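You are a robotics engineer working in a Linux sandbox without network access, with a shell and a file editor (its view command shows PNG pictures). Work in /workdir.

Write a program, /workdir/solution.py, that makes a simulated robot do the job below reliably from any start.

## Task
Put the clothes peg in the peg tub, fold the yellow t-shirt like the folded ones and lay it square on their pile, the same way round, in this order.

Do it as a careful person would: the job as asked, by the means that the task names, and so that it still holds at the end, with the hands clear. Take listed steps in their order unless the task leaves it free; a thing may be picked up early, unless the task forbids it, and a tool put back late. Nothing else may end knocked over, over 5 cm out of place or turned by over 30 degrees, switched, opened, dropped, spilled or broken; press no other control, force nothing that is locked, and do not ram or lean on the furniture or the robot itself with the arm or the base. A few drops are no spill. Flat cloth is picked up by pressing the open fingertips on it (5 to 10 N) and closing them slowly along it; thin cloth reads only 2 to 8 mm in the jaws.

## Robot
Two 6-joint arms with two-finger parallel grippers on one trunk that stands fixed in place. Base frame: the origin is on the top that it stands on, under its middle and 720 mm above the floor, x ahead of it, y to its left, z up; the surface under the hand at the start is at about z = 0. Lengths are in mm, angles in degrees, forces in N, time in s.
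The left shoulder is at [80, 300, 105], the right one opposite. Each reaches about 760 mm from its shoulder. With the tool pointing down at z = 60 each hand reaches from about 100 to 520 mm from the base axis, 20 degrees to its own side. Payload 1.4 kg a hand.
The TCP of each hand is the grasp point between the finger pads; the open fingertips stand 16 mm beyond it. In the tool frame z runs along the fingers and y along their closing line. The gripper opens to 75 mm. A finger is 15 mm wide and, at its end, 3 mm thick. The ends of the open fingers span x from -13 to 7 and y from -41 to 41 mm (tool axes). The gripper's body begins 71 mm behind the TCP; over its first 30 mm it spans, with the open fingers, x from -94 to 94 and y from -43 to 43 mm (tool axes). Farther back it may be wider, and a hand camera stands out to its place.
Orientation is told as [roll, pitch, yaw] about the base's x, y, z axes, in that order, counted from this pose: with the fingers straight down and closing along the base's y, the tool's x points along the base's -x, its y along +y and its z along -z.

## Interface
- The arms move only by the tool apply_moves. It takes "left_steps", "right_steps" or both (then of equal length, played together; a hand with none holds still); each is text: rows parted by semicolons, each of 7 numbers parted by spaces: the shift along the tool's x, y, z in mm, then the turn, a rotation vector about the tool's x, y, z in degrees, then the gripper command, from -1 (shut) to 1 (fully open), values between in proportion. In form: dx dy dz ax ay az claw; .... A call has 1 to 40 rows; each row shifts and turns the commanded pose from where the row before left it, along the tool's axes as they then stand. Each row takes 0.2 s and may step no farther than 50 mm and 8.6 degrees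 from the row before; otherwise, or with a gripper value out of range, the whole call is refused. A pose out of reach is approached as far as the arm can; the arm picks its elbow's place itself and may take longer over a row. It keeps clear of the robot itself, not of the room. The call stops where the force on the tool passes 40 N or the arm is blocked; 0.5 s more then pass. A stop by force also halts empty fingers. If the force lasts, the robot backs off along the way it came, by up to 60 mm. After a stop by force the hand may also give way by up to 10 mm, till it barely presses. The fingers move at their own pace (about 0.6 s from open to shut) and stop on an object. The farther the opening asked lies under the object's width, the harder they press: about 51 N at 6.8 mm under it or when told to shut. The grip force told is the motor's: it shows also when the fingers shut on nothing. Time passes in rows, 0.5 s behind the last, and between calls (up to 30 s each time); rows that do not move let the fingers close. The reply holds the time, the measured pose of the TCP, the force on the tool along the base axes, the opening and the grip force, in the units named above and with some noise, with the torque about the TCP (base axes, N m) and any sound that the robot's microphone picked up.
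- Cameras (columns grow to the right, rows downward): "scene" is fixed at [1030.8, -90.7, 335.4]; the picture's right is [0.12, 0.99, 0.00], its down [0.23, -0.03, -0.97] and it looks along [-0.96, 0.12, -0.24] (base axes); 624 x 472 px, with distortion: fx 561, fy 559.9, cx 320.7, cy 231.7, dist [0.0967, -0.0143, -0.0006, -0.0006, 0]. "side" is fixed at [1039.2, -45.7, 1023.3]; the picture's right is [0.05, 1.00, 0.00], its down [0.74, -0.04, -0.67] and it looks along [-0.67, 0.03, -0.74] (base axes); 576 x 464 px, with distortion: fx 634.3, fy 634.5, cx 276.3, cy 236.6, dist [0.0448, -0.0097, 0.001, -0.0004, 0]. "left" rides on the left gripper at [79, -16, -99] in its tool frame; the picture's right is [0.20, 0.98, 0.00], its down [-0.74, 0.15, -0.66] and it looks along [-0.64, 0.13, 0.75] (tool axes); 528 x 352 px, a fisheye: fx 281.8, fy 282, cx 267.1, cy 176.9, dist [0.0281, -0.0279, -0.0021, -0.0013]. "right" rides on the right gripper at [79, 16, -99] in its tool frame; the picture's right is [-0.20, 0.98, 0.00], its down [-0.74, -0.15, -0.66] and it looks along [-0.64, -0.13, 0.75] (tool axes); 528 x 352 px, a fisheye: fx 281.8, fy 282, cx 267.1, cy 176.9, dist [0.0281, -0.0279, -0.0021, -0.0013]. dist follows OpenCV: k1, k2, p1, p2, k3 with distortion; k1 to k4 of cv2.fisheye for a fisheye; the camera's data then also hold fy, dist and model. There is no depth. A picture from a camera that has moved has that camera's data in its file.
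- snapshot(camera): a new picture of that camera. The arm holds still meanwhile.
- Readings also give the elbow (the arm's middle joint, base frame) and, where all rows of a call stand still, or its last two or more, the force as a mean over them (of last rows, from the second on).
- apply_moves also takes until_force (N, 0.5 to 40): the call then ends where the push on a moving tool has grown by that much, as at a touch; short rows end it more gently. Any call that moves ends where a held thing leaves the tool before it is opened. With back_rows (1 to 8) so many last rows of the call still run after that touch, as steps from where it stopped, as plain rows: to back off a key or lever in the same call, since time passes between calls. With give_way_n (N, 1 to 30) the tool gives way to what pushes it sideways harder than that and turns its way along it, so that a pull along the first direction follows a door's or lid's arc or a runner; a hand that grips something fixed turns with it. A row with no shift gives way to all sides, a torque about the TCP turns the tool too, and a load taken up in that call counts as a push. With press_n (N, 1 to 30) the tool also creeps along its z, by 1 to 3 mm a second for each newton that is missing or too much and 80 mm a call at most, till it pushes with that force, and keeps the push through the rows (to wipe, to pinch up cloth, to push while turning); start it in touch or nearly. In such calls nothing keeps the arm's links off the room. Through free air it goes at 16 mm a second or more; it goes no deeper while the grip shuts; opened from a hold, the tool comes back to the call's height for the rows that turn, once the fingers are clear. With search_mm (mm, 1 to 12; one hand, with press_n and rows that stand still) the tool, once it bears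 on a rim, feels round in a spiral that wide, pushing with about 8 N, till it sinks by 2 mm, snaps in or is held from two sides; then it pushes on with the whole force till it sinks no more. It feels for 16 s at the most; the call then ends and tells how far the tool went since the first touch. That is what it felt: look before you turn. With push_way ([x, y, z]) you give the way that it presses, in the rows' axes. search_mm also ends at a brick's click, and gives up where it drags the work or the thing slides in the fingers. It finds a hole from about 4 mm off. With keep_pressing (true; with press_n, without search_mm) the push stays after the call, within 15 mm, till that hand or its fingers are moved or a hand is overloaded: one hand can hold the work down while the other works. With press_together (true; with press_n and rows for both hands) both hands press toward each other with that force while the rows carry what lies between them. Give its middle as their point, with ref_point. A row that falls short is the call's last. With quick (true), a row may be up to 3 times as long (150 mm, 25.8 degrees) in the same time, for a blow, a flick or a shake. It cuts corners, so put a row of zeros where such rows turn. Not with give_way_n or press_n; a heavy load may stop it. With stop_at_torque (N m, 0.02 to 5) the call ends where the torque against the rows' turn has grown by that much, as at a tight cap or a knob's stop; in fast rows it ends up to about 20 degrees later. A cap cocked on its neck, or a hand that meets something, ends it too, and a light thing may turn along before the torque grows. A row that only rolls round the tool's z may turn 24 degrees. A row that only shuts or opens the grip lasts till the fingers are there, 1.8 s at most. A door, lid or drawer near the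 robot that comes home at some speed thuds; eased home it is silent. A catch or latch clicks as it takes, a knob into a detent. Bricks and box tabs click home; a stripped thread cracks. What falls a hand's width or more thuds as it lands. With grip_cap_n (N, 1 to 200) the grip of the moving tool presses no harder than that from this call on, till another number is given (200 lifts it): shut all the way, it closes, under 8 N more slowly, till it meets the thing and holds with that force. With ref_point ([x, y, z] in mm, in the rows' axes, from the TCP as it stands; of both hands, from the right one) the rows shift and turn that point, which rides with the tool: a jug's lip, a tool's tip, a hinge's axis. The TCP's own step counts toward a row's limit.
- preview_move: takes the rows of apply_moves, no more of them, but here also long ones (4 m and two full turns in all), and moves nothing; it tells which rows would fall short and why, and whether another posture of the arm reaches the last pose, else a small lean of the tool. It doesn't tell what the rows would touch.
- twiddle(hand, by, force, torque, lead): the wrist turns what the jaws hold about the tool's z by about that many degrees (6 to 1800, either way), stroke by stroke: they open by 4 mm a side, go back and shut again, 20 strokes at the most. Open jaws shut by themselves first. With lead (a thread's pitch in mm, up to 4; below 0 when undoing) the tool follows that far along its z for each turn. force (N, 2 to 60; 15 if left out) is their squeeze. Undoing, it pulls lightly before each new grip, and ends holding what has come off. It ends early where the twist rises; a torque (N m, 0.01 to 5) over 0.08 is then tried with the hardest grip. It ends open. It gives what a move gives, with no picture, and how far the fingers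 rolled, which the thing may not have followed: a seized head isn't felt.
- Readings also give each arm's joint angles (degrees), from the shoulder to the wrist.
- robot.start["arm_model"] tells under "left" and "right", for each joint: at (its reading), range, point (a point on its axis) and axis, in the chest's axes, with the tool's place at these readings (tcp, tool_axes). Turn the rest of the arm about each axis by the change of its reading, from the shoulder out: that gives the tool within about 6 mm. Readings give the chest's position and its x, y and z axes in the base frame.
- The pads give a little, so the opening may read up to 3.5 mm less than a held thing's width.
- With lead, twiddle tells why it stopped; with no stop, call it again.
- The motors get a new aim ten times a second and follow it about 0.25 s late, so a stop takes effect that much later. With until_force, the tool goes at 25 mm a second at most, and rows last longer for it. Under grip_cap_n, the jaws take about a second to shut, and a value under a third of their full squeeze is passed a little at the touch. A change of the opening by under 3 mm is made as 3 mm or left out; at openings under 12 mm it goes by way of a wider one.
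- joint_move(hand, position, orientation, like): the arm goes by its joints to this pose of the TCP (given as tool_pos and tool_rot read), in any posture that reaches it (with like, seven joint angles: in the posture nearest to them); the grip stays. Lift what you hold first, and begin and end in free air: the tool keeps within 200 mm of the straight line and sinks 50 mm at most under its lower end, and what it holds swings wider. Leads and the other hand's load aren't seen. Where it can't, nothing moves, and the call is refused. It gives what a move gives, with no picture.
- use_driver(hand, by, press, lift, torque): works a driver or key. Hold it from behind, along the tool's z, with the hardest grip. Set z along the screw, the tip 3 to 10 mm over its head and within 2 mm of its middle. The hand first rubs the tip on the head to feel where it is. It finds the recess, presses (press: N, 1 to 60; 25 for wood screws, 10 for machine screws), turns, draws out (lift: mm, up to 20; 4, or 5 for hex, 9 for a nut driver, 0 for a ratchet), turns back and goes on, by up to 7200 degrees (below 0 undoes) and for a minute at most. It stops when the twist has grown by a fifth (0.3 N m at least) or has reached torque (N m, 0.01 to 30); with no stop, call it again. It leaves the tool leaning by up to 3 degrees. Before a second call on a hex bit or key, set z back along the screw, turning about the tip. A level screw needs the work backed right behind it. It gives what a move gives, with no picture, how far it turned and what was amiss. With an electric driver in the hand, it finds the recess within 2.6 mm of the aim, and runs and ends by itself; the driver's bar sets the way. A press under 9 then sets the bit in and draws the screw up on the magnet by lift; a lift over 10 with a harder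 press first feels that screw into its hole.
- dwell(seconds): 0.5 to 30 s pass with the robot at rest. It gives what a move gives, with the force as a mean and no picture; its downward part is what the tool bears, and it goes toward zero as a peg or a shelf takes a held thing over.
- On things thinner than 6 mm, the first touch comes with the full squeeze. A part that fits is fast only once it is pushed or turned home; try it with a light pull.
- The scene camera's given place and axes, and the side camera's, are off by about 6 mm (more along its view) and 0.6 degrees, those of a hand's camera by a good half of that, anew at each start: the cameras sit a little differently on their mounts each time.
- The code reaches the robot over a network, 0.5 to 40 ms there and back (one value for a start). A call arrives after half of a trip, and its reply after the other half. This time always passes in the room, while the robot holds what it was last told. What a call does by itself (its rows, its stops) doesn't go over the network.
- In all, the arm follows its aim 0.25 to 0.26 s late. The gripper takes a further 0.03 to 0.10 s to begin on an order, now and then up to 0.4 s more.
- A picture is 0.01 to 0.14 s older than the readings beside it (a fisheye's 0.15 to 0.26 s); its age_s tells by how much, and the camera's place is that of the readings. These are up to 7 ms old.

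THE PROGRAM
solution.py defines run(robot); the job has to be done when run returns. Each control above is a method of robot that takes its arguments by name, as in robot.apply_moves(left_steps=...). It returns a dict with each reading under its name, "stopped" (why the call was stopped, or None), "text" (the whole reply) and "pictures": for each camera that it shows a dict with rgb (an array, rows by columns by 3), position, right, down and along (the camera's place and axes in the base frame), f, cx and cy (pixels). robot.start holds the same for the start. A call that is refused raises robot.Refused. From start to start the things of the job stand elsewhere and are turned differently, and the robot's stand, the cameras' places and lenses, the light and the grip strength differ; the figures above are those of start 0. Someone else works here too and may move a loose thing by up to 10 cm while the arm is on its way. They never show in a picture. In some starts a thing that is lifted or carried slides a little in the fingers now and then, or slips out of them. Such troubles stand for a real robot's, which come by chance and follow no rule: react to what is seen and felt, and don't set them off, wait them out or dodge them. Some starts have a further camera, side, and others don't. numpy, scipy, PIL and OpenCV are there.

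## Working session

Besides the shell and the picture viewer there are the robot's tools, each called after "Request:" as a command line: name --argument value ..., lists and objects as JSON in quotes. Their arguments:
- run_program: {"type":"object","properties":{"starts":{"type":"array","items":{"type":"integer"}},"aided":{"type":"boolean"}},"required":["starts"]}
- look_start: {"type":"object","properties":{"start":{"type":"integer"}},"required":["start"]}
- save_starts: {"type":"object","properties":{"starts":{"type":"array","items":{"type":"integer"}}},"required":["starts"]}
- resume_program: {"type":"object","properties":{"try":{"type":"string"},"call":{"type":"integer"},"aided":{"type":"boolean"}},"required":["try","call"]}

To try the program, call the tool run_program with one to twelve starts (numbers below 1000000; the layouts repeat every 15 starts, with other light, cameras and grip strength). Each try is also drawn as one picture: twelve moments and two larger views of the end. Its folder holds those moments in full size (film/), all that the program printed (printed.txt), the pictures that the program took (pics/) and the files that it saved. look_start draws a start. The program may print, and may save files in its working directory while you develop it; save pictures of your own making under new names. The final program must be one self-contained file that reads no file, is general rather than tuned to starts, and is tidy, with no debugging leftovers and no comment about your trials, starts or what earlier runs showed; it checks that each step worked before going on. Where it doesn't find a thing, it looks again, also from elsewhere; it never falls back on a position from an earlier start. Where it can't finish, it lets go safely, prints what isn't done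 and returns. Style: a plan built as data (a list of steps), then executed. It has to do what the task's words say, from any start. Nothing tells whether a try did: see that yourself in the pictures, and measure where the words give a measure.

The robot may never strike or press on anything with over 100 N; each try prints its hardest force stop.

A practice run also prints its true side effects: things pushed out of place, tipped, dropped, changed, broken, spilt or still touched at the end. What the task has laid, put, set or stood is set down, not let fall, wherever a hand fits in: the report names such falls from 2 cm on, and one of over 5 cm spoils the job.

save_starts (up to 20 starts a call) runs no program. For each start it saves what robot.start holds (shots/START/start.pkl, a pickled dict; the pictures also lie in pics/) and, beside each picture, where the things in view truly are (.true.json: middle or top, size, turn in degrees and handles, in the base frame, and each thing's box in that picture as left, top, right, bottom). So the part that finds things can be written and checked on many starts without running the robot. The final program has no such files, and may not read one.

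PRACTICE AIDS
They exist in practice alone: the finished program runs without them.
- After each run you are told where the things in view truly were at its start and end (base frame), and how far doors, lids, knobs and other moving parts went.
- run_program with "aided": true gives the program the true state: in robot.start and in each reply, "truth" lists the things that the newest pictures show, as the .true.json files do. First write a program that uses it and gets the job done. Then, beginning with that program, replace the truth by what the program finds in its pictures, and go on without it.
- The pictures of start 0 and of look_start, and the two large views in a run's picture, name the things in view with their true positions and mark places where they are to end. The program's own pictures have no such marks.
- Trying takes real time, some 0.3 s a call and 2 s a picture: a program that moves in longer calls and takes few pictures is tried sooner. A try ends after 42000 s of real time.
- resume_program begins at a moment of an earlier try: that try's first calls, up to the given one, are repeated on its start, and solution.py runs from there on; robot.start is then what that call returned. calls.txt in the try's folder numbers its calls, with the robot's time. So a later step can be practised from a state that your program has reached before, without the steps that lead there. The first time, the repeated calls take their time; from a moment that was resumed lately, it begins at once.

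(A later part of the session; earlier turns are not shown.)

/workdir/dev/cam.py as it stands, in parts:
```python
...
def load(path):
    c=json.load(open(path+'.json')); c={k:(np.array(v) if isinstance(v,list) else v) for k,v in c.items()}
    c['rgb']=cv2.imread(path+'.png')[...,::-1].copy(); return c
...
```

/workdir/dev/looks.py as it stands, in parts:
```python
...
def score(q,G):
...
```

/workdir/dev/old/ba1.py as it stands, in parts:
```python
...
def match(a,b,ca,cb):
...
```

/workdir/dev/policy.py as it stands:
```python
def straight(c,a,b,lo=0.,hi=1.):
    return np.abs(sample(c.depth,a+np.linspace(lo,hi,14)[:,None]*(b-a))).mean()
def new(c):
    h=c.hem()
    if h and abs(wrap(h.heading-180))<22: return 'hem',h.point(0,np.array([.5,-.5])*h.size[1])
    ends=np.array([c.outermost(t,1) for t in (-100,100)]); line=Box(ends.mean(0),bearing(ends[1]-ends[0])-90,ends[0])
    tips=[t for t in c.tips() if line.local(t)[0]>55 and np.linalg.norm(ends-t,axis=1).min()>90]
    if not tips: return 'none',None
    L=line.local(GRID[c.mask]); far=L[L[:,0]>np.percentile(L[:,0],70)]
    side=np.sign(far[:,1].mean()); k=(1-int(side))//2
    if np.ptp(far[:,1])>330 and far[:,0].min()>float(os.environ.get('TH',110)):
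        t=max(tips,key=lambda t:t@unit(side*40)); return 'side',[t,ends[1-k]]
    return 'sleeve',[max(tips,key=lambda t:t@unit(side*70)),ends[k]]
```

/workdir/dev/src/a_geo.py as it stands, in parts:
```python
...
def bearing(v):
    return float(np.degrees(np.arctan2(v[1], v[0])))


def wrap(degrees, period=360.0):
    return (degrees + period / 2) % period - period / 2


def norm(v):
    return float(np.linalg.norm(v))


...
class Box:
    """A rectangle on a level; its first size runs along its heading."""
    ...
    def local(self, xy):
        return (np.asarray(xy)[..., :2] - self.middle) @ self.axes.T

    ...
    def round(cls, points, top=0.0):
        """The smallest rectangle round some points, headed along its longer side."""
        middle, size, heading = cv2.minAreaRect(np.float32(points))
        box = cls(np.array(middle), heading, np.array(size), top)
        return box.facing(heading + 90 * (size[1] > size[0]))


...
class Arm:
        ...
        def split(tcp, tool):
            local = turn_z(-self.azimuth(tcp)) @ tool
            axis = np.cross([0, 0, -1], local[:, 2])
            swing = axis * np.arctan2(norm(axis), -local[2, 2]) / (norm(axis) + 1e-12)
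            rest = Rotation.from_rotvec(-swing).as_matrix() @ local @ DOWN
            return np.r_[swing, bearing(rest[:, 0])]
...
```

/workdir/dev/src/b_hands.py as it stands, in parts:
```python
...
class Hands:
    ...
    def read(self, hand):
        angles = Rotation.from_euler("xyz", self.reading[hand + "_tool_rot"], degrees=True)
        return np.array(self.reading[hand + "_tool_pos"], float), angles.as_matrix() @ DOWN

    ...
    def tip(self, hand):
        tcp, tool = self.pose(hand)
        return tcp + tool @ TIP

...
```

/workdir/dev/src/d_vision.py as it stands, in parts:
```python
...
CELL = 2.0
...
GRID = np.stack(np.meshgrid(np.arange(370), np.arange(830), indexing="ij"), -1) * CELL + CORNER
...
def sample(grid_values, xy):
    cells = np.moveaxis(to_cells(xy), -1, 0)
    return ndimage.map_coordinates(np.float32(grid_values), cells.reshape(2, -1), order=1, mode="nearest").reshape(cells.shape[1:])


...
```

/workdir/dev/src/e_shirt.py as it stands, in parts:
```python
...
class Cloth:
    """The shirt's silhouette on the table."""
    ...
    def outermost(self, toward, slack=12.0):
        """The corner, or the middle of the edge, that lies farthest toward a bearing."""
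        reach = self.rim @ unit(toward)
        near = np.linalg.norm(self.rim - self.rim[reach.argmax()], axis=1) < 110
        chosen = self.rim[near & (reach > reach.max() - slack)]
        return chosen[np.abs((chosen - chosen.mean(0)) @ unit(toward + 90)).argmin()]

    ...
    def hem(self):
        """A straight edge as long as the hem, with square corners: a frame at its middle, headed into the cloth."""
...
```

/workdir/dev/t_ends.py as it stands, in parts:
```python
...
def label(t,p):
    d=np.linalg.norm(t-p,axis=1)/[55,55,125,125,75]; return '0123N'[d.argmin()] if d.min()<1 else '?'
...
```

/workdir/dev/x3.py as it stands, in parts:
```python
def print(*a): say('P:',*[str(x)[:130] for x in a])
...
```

View /workdir/view/a.png

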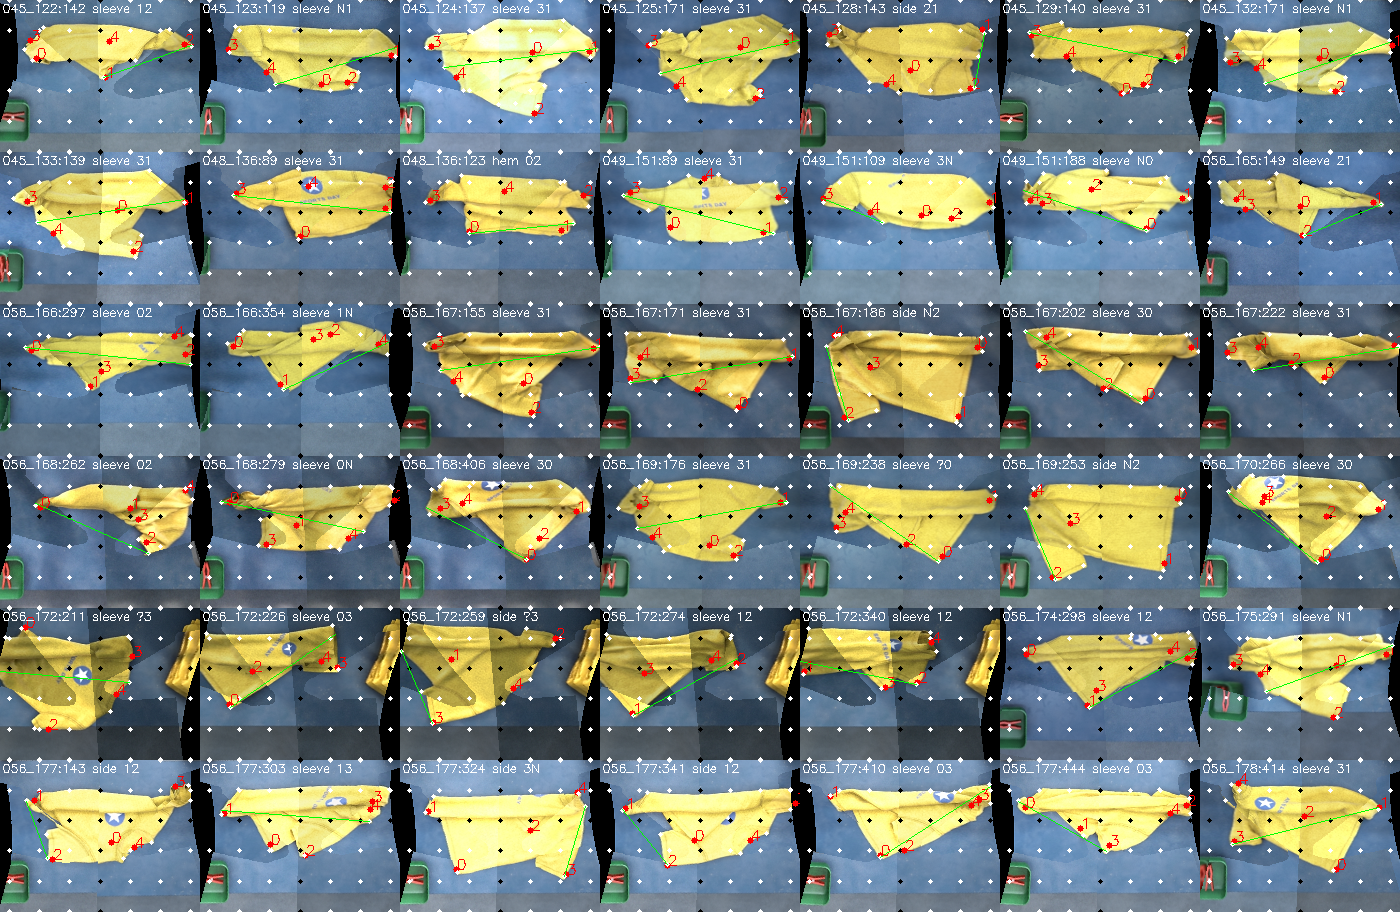

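```bash
cd /workdir/dev; cat > t_feat.py <<'EOF'
exec(open('/workdir/dev/t_ends.py').read().split('def old')[0])
rows=[]; E=[]
for n,o in enumerate(o for o in D if o['name'][:3]>'041' and o['name'][:7]!='048_142'):
    c=Cloth.__new__(Cloth); c.__dict__=o['cloth']; h=c.hem()
    if h and abs(wrap(h.heading-180))<22: continue
    ends=np.array([c.outermost(t,1) for t in (-100,100)]); line=Box(ends.mean(0),bearing(ends[1]-ends[0])-90,ends[0])
    P=GRID[c.mask]; fill=lambda p,r:(np.linalg.norm(P-p,axis=1)<r).sum()*CELL**2/(np.pi*r*r)
    lab=[label(o['true'],e) for e in ends]
    if (lab[0] in '01')!=(lab[1] in '01'):
        k=int(lab[1] in '01'); E.append([fill(ends[1-k],r)-fill(ends[k],r) for r in (40,60,80,110,150,200)])
    tips=[t for t in c.tips() if line.local(t)[0]>55 and np.linalg.norm(ends-t,axis=1).min()>90]
    top=line.local(c.rim)[:,0].max()
    for t in tips:
        for k in 0,1:
            e=ends[k]; s=sample(c.depth,t+np.linspace(0,.7,15)[:,None]*(e-t)); pair={label(o['true'],t),lab[k]}
            rows.append([n,(pair=={'0','1'})+2*(pair=={'2','3'}),norm(t-e),norm(t-ends[1-k]),line.local(t)[0],top-line.local(t)[0],np.abs(s).mean(),s.min(),s.max(),fill(t,40),fill(t,100),fill(e,110)-fill(ends[1-k],110),max(norm(q-e) for q in tips)-norm(t-e)])
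E=np.array(E); print('sleeve end fuller than hem end',len(E),(E>0).mean(0).round(2))
R=np.array(rows); np.save('/tmp/R.npy',R); print(len(set(R[:,0])),'states; with a good pair',len(set(R[R[:,1]>0,0])),'hem',len(set(R[R[:,1]==1,0])),'sleeves',len(set(R[R[:,1]==2,0])))
np.set_printoptions(suppress=True,linewidth=150,precision=2)
for i,nm in enumerate('d dO along behind absdev min max f40 f100 dfill short'.split()):
    print(nm.ljust(7),*[np.percentile(R[R[:,1]==k,2+i],[10,50,90]) for k in (0,1,2)])
EOF
python3 t_feat.py
```

```text
sleeve end fuller than hem end 68 [0.66 0.71 0.69 0.74 0.74 0.59]
83 states; with a good pair 74 hem 29 sleeves 58
d       [139.18 272.08 471.07] [235.19 272.84 312.44] [357.56 450.94 484.6 ]
dO      [157.08 363.97 482.98] [322.59 378.72 479.26] [141.33 204.79 315.05]
along   [ 86.91 146.05 209.03] [120.68 187.1  227.76] [ 97.32 156.26 220.73]
behind  [  0.    39.52 114.14] [ 0.    0.12 12.44] [  0.59  22.89 102.49]
absdev  [ 6.22 21.04 55.46] [ 4.61 13.34 21.14] [22.19 44.45 64.46]
min     [-45.55 -12.1    0.38] [-36.15 -20.13  -0.37] [-0.19  0.38  0.45]
max     [  0.34  12.93 101.85] [ 0.15  1.27 45.87] [ 41.55  68.2  106.52]
f40     [0.29 0.34 0.38] [0.27 0.29 0.33] [0.28 0.31 0.36]
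f100    [0.27 0.38 0.45] [0.27 0.28 0.33] [0.27 0.31 0.48]
dfill   [-0.09  0.    0.09] [-0.09 -0.04 -0.  ] [-0.08  0.01  0.09]
short   [  0.   165.33 306.71] [  0.    86.51 278.35] [ 0.    0.   35.46]
```

```bash
cd /workdir/dev; cat > t_fit.py <<'EOF'
import numpy as np,itertools
R=np.load('/tmp/R.npy'); n,y,d,dO,al,be,ab,mn,mx,f40,f100,df,sh=R.T; S=sorted(set(n))
def ev(hem,score):
    g=[0,0,0,0]
    for s in S:
        m=np.where(n==s)[0]; h=m[hem[m]]
        if len(h): i=h[ab[h].argmin()]; g[0 if y[i] else 1]+=1
        else: i=m[score[m].argmax()]; g[2 if y[i] else 3]+=1
    return g
out=[]
for lo,hi,gap,f,a,dd in itertools.product((200,230,250),(330,350),(0,40),(.31,.34,1),(16,24,99),(0.0,.03,1)):
    hem=(be<15)&(d>lo)&(d<hi)&(dO-d>gap)&(f100<f)&(ab<a)&(df<dd)
    for w,k,j in itertools.product((0,.5,1,2),(0,400,1000),(0,300,700)):
        g=ev(hem,d+w*al+k*df-j*f100-1000*(sh>0)*0); out.append((g[0]+g[2],g,lo,hi,gap,f,a,dd,w,k,j))
out.sort(key=lambda o:-o[0])
for o in out[:8]: print(o)
A=np.array([(o[0],*o[2:]) for o in out])
for i,nm in enumerate('lo hi gap f a dd w k j'.split()): print(nm,{float(v):round(float(np.percentile(A[A[:,i+1]==v,0],95)),1) for v in sorted(set(A[:,i+1]))})
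EOF
python3 t_fit.py
```

```text
(68, [16, 2, 52, 13], 230, 330, 40, 0.31, 24, 0.03, 0.5, 400, 700)
(68, [16, 2, 52, 13], 230, 330, 40, 0.31, 24, 0.03, 1, 400, 700)
(68, [16, 2, 52, 13], 230, 350, 40, 0.31, 24, 0.03, 0.5, 400, 700)
(68, [16, 2, 52, 13], 230, 350, 40, 0.31, 24, 0.03, 1, 400, 700)
(67, [14, 1, 53, 15], 200, 330, 40, 0.31, 16, 0.03, 0.5, 400, 700)
(67, [14, 1, 53, 15], 200, 330, 40, 0.31, 16, 0.03, 1, 400, 700)
(67, [16, 3, 51, 13], 200, 330, 40, 0.31, 24, 0.03, 0.5, 400, 700)
(67, [16, 3, 51, 13], 200, 330, 40, 0.31, 24, 0.03, 1, 400, 700)
lo {200.0: 64.0, 230.0: 64.0, 250.0: 62.0}
hi {330.0: 64.0, 350.0: 63.0}
gap {0.0: 63.0, 40.0: 64.0}
f {0.31: 65.0, 0.34: 63.0, 1.0: 61.0}
a {16.0: 64.0, 24.0: 65.0, 99.0: 54.0}
dd {0.0: 64.0, 0.03: 65.0, 1.0: 61.0}
w {0.0: 61.0, 0.5: 64.0, 1.0: 64.0, 2.0: 63.0}
k {0.0: 63.0, 400.0: 65.0, 1000.0: 58.0}
j {0.0: 63.0, 300.0: 63.0, 700.0: 64.0}
```

```bash
cd /workdir/dev; cat > t_skew.py <<'EOF'
import re,glob,numpy as np,json
rows=[]
for d in sorted(glob.glob('/workdir/runs/04[589]_start*')+glob.glob('/workdir/runs/056_start*')):
    T=None; tip={}; span=None; n=0
    for l in open(d+'/log.txt'):
        m=re.match(r'\[(\d+) \S+ \S+ (\w+)',l)
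        if l.startswith('span'): span=int(l[5:])
        if not m: continue
        if m[2]=='overlook' and ' T ' in l:
            new=np.array(json.loads(l.split(' T ')[1]),float)
            if last=='turn_in_corner' and T is not None and len(tip)==2 and span and span<358:
                c=T[:2][np.argsort(-T[:2,1])]; u=c[0,:2]-c[1,:2]; u/=np.linalg.norm(u); v=np.array([-u[1],u[0]])
                a=[(tip[h]-c[i,:2])@v+max(-c[i,2],0) for i,h in enumerate('lr')]; w=[abs((tip[h]-c[i,:2])@u) for i,h in enumerate('lr')]
                if max(np.abs(a+w))<70 and abs(u[1])>.9 and d[-7:]!='tart175': rows.append([int(d.split('runs/')[1][:3]),int(d.split('start')[1]),*a,*w,span,*c[:,0],*c[:,2],new[4,0],new[4,1],np.mean([tip[h][1] for h in 'lr'])])
            T=new; tip={}
        if m[2]=='nip':
            for h,p in re.findall(r'\|([lr]) (\[[^]]*\])',l): tip[h]=np.array(json.loads(p)[:2],float)
        last=m[2]
R=np.array(rows); R=R[~np.isin(R[:,1]%15,(7,14))]; np.set_printoptions(suppress=True,linewidth=150,precision=0)
print('run start aL aR wL wR span xL xR zL zR neckx necky ymid'); print(R[R[:,0]==56]); print(len(R))
for i,nm in ((None,'aL-aR'),(13,'ymid')):
    x=R[:,2]-R[:,3] if i is None else R[:,i]; print(nm,np.round(np.corrcoef(x,R[:,12])[0,1],2).item(),np.polyfit(x,R[:,12],1).round(2).tolist())
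for r in (45,48,49,56): m=R[:,0]==r; print(r,m.sum(),R[m][:,[2,3,11,12]].mean(0),R[m][:,[2,3,11,12]].std(0))
EOF
python3 t_skew.py
```

```text
run start aL aR wL wR span xL xR zL zR neckx necky ymid
[[ 56. 165.  20.  20.  14.  17. 322. 425. 513.  11.   2. 508. -44.  40.]
 [ 56. 165.  25.   5.  19.  29. 318. 529. 490.   8.  12. 512.  23. -27.]
 [ 56. 166.  54.  48.   7.  22. 295. 407. 454.   3.   5. 462.  -9.  84.]
 [ 56. 167.  29.  16.  12.  26. 315. 533. 495.  12.   2. 494.  45.  14.]
 [ 56. 168.  14.  28.  19.  38. 319. 508. 489.  10.   2. 511. -47.  32.]
 [ 56. 168.  17.  17.  13.  34. 303. 491. 510.   2.   8. 519.  -4.  34.]
 [ 56. 169.  16.  25.  21.  30. 325. 497. 502.   7.   2. 510. -46.  17.]
 [ 56. 169.  14.  25.  18.  18. 319. 512. 526.  12.   2. 503. -32.  24.]
 [ 56. 169.  33.  21.  21.  18. 311. 536. 507.  10.   2. 499.  47.  -3.]
 [ 56. 170.  28.  36.  22.  26. 305. 527. 540.   9.   2. 492. -43.  45.]
 [ 56. 170.  34.  31.  23.  29. 324. 537. 507.   8.   3. 508.  -2.  12.]
 [ 56. 170.  16.  26.  22.   1. 354. 445. 402.   9.   7. 525.  -4. -26.]
 [ 56. 174.  16.  16.  20.  15. 300. 453. 520.   7.   3. 511. -39.  84.]
 [ 56. 177.  20.  23.  11.  23. 325. 500. 527.   2.  10. 513.   0.  42.]
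 [ 56. 178.  22.  21.  15.  28. 331. 460. 513.   2.   2. 496. -52.  92.]
 [ 56. 178.  26.  26.  22.  20. 325. 525. 526.   2.   2. 507. -28.   4.]]
34
aL-aR 0.64 [2.12, -6.46]
ymid -0.02 [-0.02, -3.94]
45 0 [nan nan nan nan] [nan nan nan nan]
48 9 [ 16.  15. 521.   3.] [ 7.  3. 21. 25.]
49 9 [ 20.  17. 497.   5.] [10.  5. 25. 25.]
56 16 [ 24.  24. 504. -15.] [10.  9. 14. 31.]/workdir/dev/t_skew.py:23: RuntimeWarning: Mean of empty slice.
  for r in (45,48,49,56): m=R[:,0]==r; print(r,m.sum(),R[m][:,[2,3,11,12]].mean(0),R[m][:,[2,3,11,12]].std(0))
numpy/_core/_methods.py:136: RuntimeWarning: invalid value encountered in divide
  ret = um.true_divide(
numpy/_core/_methods.py:222: RuntimeWarning: Degrees of freedom <= 0 for slice
  ret = _var(a, axis=axis, dtype=dtype, out=out, ddof=ddof,
numpy/_core/_methods.py:180: RuntimeWarning: invalid value encountered in divide
  arrmean = um.true_divide(arrmean, div, out=arrmean,
numpy/_core/_methods.py:211: RuntimeWarning: invalid value encountered in divide
  ret = um.true_divide(
```

```bash
cd /workdir; grep -h -B2 -A3 -m1 'fold_inward.*out of reach' runs/056_start169/log.txt | cut -c1-330; echo; grep -h -m1 'fold_inward.*out of reach' runs/056_start17[48]/log.txt | cut -c1-330; echo; grep -h -A1 -B1 -m1 'draw_on.*out of reach' runs/056_start179/log.txt | cut -c1-400; grep -n 'fold_in_half' runs/056_start1{66,72,74}/log.txt | head; ls runs/056_start166/state*fold* runs/056_start172/state*fold* runs/056_start168/state*fold*
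```

```text
[139 1608s 184+1.7] nip |l [381,185,-1]e[-6,7,1] h24 t3 lv-3 F[-7,5,7] op3.1
[140 1658s 187+3.2] fold_inward |l [364,-54,25]e[0,0,2] h-32 t21 lv19 F[-6,10,-2] op3.1
[141 1682s 189+2.0] fold_inward left hand out of reach, approached as far as the arm can: row 7 (row 7: the arm would meet the other arm; short by 21.0 mm and 3.0 degrees) |l [336,-94,57]e[5,5,-25] h-31 t23 lv15 F[1,-2,1] op13.9
[145 1717s 193+3.5] overlook left hand out of reach, approached as far as the arm can: row 1 (row 1: the arm would meet the other arm; short by 74.0 mm and 24.0 degrees) |l [336,-94,56] h-31 t23 lv15 F[2,-2,0] op75.1 |r [349,-194,334] h-100 t63 lv31 F[0,1,0] op74.5 T [[83,-53,9],[72,54,12],[344,-29,23],[422,-184,22],[508,-45,2]]
P: Trouble: a move was cut short (out of reach).
P: Trouble: 1.003 is not a number from -1 to 1.

[118 1234s 156+2.1] fold_inward left hand out of reach, approached as far as the arm can: row 7 (row 7: the arm would meet the other arm; short by 21.0 mm and 3.0 degrees) |l [331,-96,57]e[2,4,-24] h-31 t23 lv15 F[8,-13,4] op13.5
[154 1953s 210+1.9] fold_inward left hand out of reach, approached as far as the arm can: row 7 (row 7: the arm would meet the other arm; short by 20.0 mm and 3.0 degrees) |l [331,-77,55]e[5,10,-26] h-29 t22 lv16 F[0,0,-1] op14.3

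span 296
[106 1025s 135+6.5] draw_on right hand out of reach, approached as far as the arm can: row 1 (row 1: the arm would meet the robot's body; short by 24.0 mm and 8.0 degrees) |l [130,120,16]e[3,-2,2] h-170 t0 lv0 F[0,4,0] op2.3 |r [67,-155,37]e[41,1,23] h130 t7 lv3 F[0,-2,0] op2.8
P: The t-shirt is taken up anew: a move was cut short (out of reach).
runs/056_start166/log.txt:104:== fold_in_half
runs/056_start166/log.txt:111:[138 1401s 181+2.4] fold_in_half |l [600,57,41]e[0,0,1] h-41 t38 lv2 F[-12,5,-3] op2.5 |r [596,-88,42]e[-3,-2,2] h38 t38 lv-2 F[-11,-3,-2] op3.5
runs/056_start166/log.txt:112:[139 1487s 185+4.2] fold_in_half |l [179,68,25]e[1,0,1] h-147 t36 lv31 F[3,0,3] op2.4 |r [174,-78,25]e[2,-2,1] h145 t36 lv-31 F[4,0,2] op3.4
runs/056_start166/log.txt:113:[140 1519s 188+2.2] fold_in_half |l [220,128,151]e[1,1,1] h-111 t18 lv14 F[-2,0,-3] op22.4 |r [209,-136,148]e[-2,0,-2] h109 t18 lv-15 F[-4,-1,-5] op22.4
runs/056_start172/log.txt:103:== fold_in_half
runs/056_start172/log.txt:110:[137 1375s 176+2.3] fold_in_half |l [590,-3,42]e[-1,-1,2] h-48 t38 lv2 F[-14,7,-3] op3.4 |r [559,-164,40]e[-3,1,0] h31 t38 lv-2 F[-10,-1,-1] op3.4
runs/056_start172/log.txt:111:[138 1464s 180+4.2] fold_in_half |l [161,67,27]e[0,3,3] h-155 t36 lv31 F[0,0,4] op3.4 |r [143,-103,26]e[0,-2,2] h137 t36 lv-31 F[1,-1,2] op3.4
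runs/056_start172/log.txt:112:[139 1495s 183+2.3] fold_in_half |l [211,120,149]e[2,2,-1] h-119 t18 lv15 F[0,2,-2] op21.7 |r [172,-165,148]e[-1,1,-2] h102 t18 lv-14 F[-4,-2,-6] op22.4
runs/056_start172/log.txt:428:== fold_in_half
runs/056_start172/log.txt:435:[473 5786s 621+2.3] fold_in_half |l [562,-39,41]e[0,1,1] h-52 t38 lv2 F[2,-1,-1] op3.4 |r [531,-193,42]e[0,1,2] h27 t38 lv-2 F[-10,0,-2] op3.0
runs/056_start166/state_130_fold_sides.pkl
runs/056_start166/state_140_fold_in_half.pkl
runs/056_start168/state_175_fold_sides.pkl
runs/056_start168/state_185_fold_in_half.pkl
runs/056_start168/state_339_fold_sides.pkl
runs/056_start168/state_349_fold_in_half.pkl
runs/056_start172/state_129_fold_sides.pkl
runs/056_start172/state_139_fold_in_half.pkl
runs/056_start172/state_465_fold_sides.pkl
runs/056_start172/state_475_fold_in_half.pkl
```

```bash
cd /workdir; grep -n '^def \|^[A-Z].* = ' dev/src/d_vision.py | cut -c1-150; sed -n '/^def coloured/,/^def [a-z_]*(.*/p' dev/src/d_vision.py | head -32; cat dev/mock.py | tail -32
```

```text
5:CELL = 2.0
6:CORNER = np.array([-80.0, -760.0])
7:GRID = np.stack(np.meshgrid(np.arange(370), np.arange(830), indexing="ij"), -1) * CELL + CORNER
8:PEG_HEIGHT, TUB_HEIGHT = 17.0, 50.0
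11:def to_cells(xy):
15:def sample(grid_values, xy):
20:def channels(rgb):
24:def yellowness(rgb):
29:def redness(rgb):
34:def greenness(rgb):
39:def blueness(rgb):
44:def table_coloured(rgb):
48:YELLOW, RED, GREEN = (yellowness, 0.13), (redness, 0.04), (greenness, 0.07)
51:def from_above(picture, values, z=0.0, steepest=0.5, grid=GRID):
60:def filled(corners):
65:def hidden_by(box, eye):
72:def coloured(pictures, colour, z, beside=None):
85:def disc(radius):
90:def patches(mask, least):
97:def find_table(pictures):
126:def find_peg(pictures, table):
139:def find_tub(pictures, table):
148:def find_piles(pictures, table, top):
161:def lies_in(picture, table, box, colour, z):
167:def level_of(pictures, box):
def coloured(pictures, colour, z, beside=None):
    """Where a colour lies on a level: some picture shows it and none the bare table. Also where the table is bare."""
    measure, limit = colour
    shown, bare = np.zeros((2, *GRID.shape[:2]), bool)
    for picture in pictures:
        values, seen = from_above(picture, np.dstack([measure(picture.rgb), table_coloured(picture.rgb)]), z)
        if beside:
            seen &= ~hidden_by(beside, picture.position)
        shown |= seen & (values[..., 0] > limit)
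        bare |= seen & (values[..., 0] <= limit) & (ndimage.maximum_filter(values[..., 1], 7) > 0.5)
    return shown & ~bare, bare


def disc(radius):
                if not row.strip(): continue
                v=np.array(row.split(),float); p,R=s.pose[h]; j0=s.A[h].inverse(p,R)[0]
                s.pose[h]=p+R@v[:3],R@Rotation.from_rotvec(v[3:6],degrees=True).as_matrix(); s.op[h]=max((v[6]+1)*37.5,2.5)
                s.A[h].opening=s.op[h]; j,m=s.A[h].inverse(*s.pose[h]); s.worst.append((float(m),np.abs(j-j0).max()))
        s.t+=0.5+0.2*max(len(k.get(h+'_steps','').split(';')) for h in HANDS); return s.read()
_mv=Hands.move
def mv(self,ways,**k):
    f=sys._getframe(1)
    while f.f_code.co_name in('go','go_both'): f=f.f_back
    self.robot.worst=[]
    for h,L in ways.items():
        for i,w in enumerate(L):
            if w.tip is None: continue
            tcp=w.tip-w.tool@TIP; self.arms[h].opening=width(max(self.aperture[h],w.opening or 0)); p,R=self.arms[h].within_reach(tcp,w.tool); d=norm(p-tcp); a=np.degrees(norm(rotation_vector(R@w.tool.T)))
            if d>3 or a>ANG: print(f'   {f.f_code.co_name} {h} way{i} {I(w.tip)} shift {d:.0f} turn {a:.0f}')
    ok=_mv(self,ways,**k); W=np.array(self.robot.worst)
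    if W[:,0].min()<0.5 or W[:,1].max()>30: print('  ',f.f_code.co_name,'margin',round(W[:,0].min()),'jump',round(W[:,1].max()))
    return ok
Hands.move=mv; ANG=float(os.environ.get('ANG',12))
def synth(job,poly):
    global coloured
    m=filled(poly)&(GRID[...,0]<front(job)+10); coloured=lambda *a,**k:(m,~m); return Cloth([],job.table,job.pile)
def mock(i):
    x,y,yaw=LAY[i]; job=Robot(Fake()); job.hands.mounts=ST['mounts']
    for h in HANDS: job.hands.arms[h].errors=ST['errors'][h]
    job.hands.picture=lambda h:None
    f={1:490,7:490,14:490,10:440}.get(i,540); r={1:-415,7:-615,14:-615}.get(i,-365)
    job.pile=Box(np.array([x,y],float),yaw-90,np.array([228.,205]),55); job.table=Box(np.array([(f-100)/2,(800+r)/2]),0,np.array([f+100,800.-r]))
    job.tub=Box(job.table.corners(-62)[1],0,np.array([105.,105]),50)
    job.bed=find_bed(job.pile)
    return job
def rect(fr,a,b,w): return fr.point(np.array([a,a,b,b]),np.array([-w,w,w,-w]))
```

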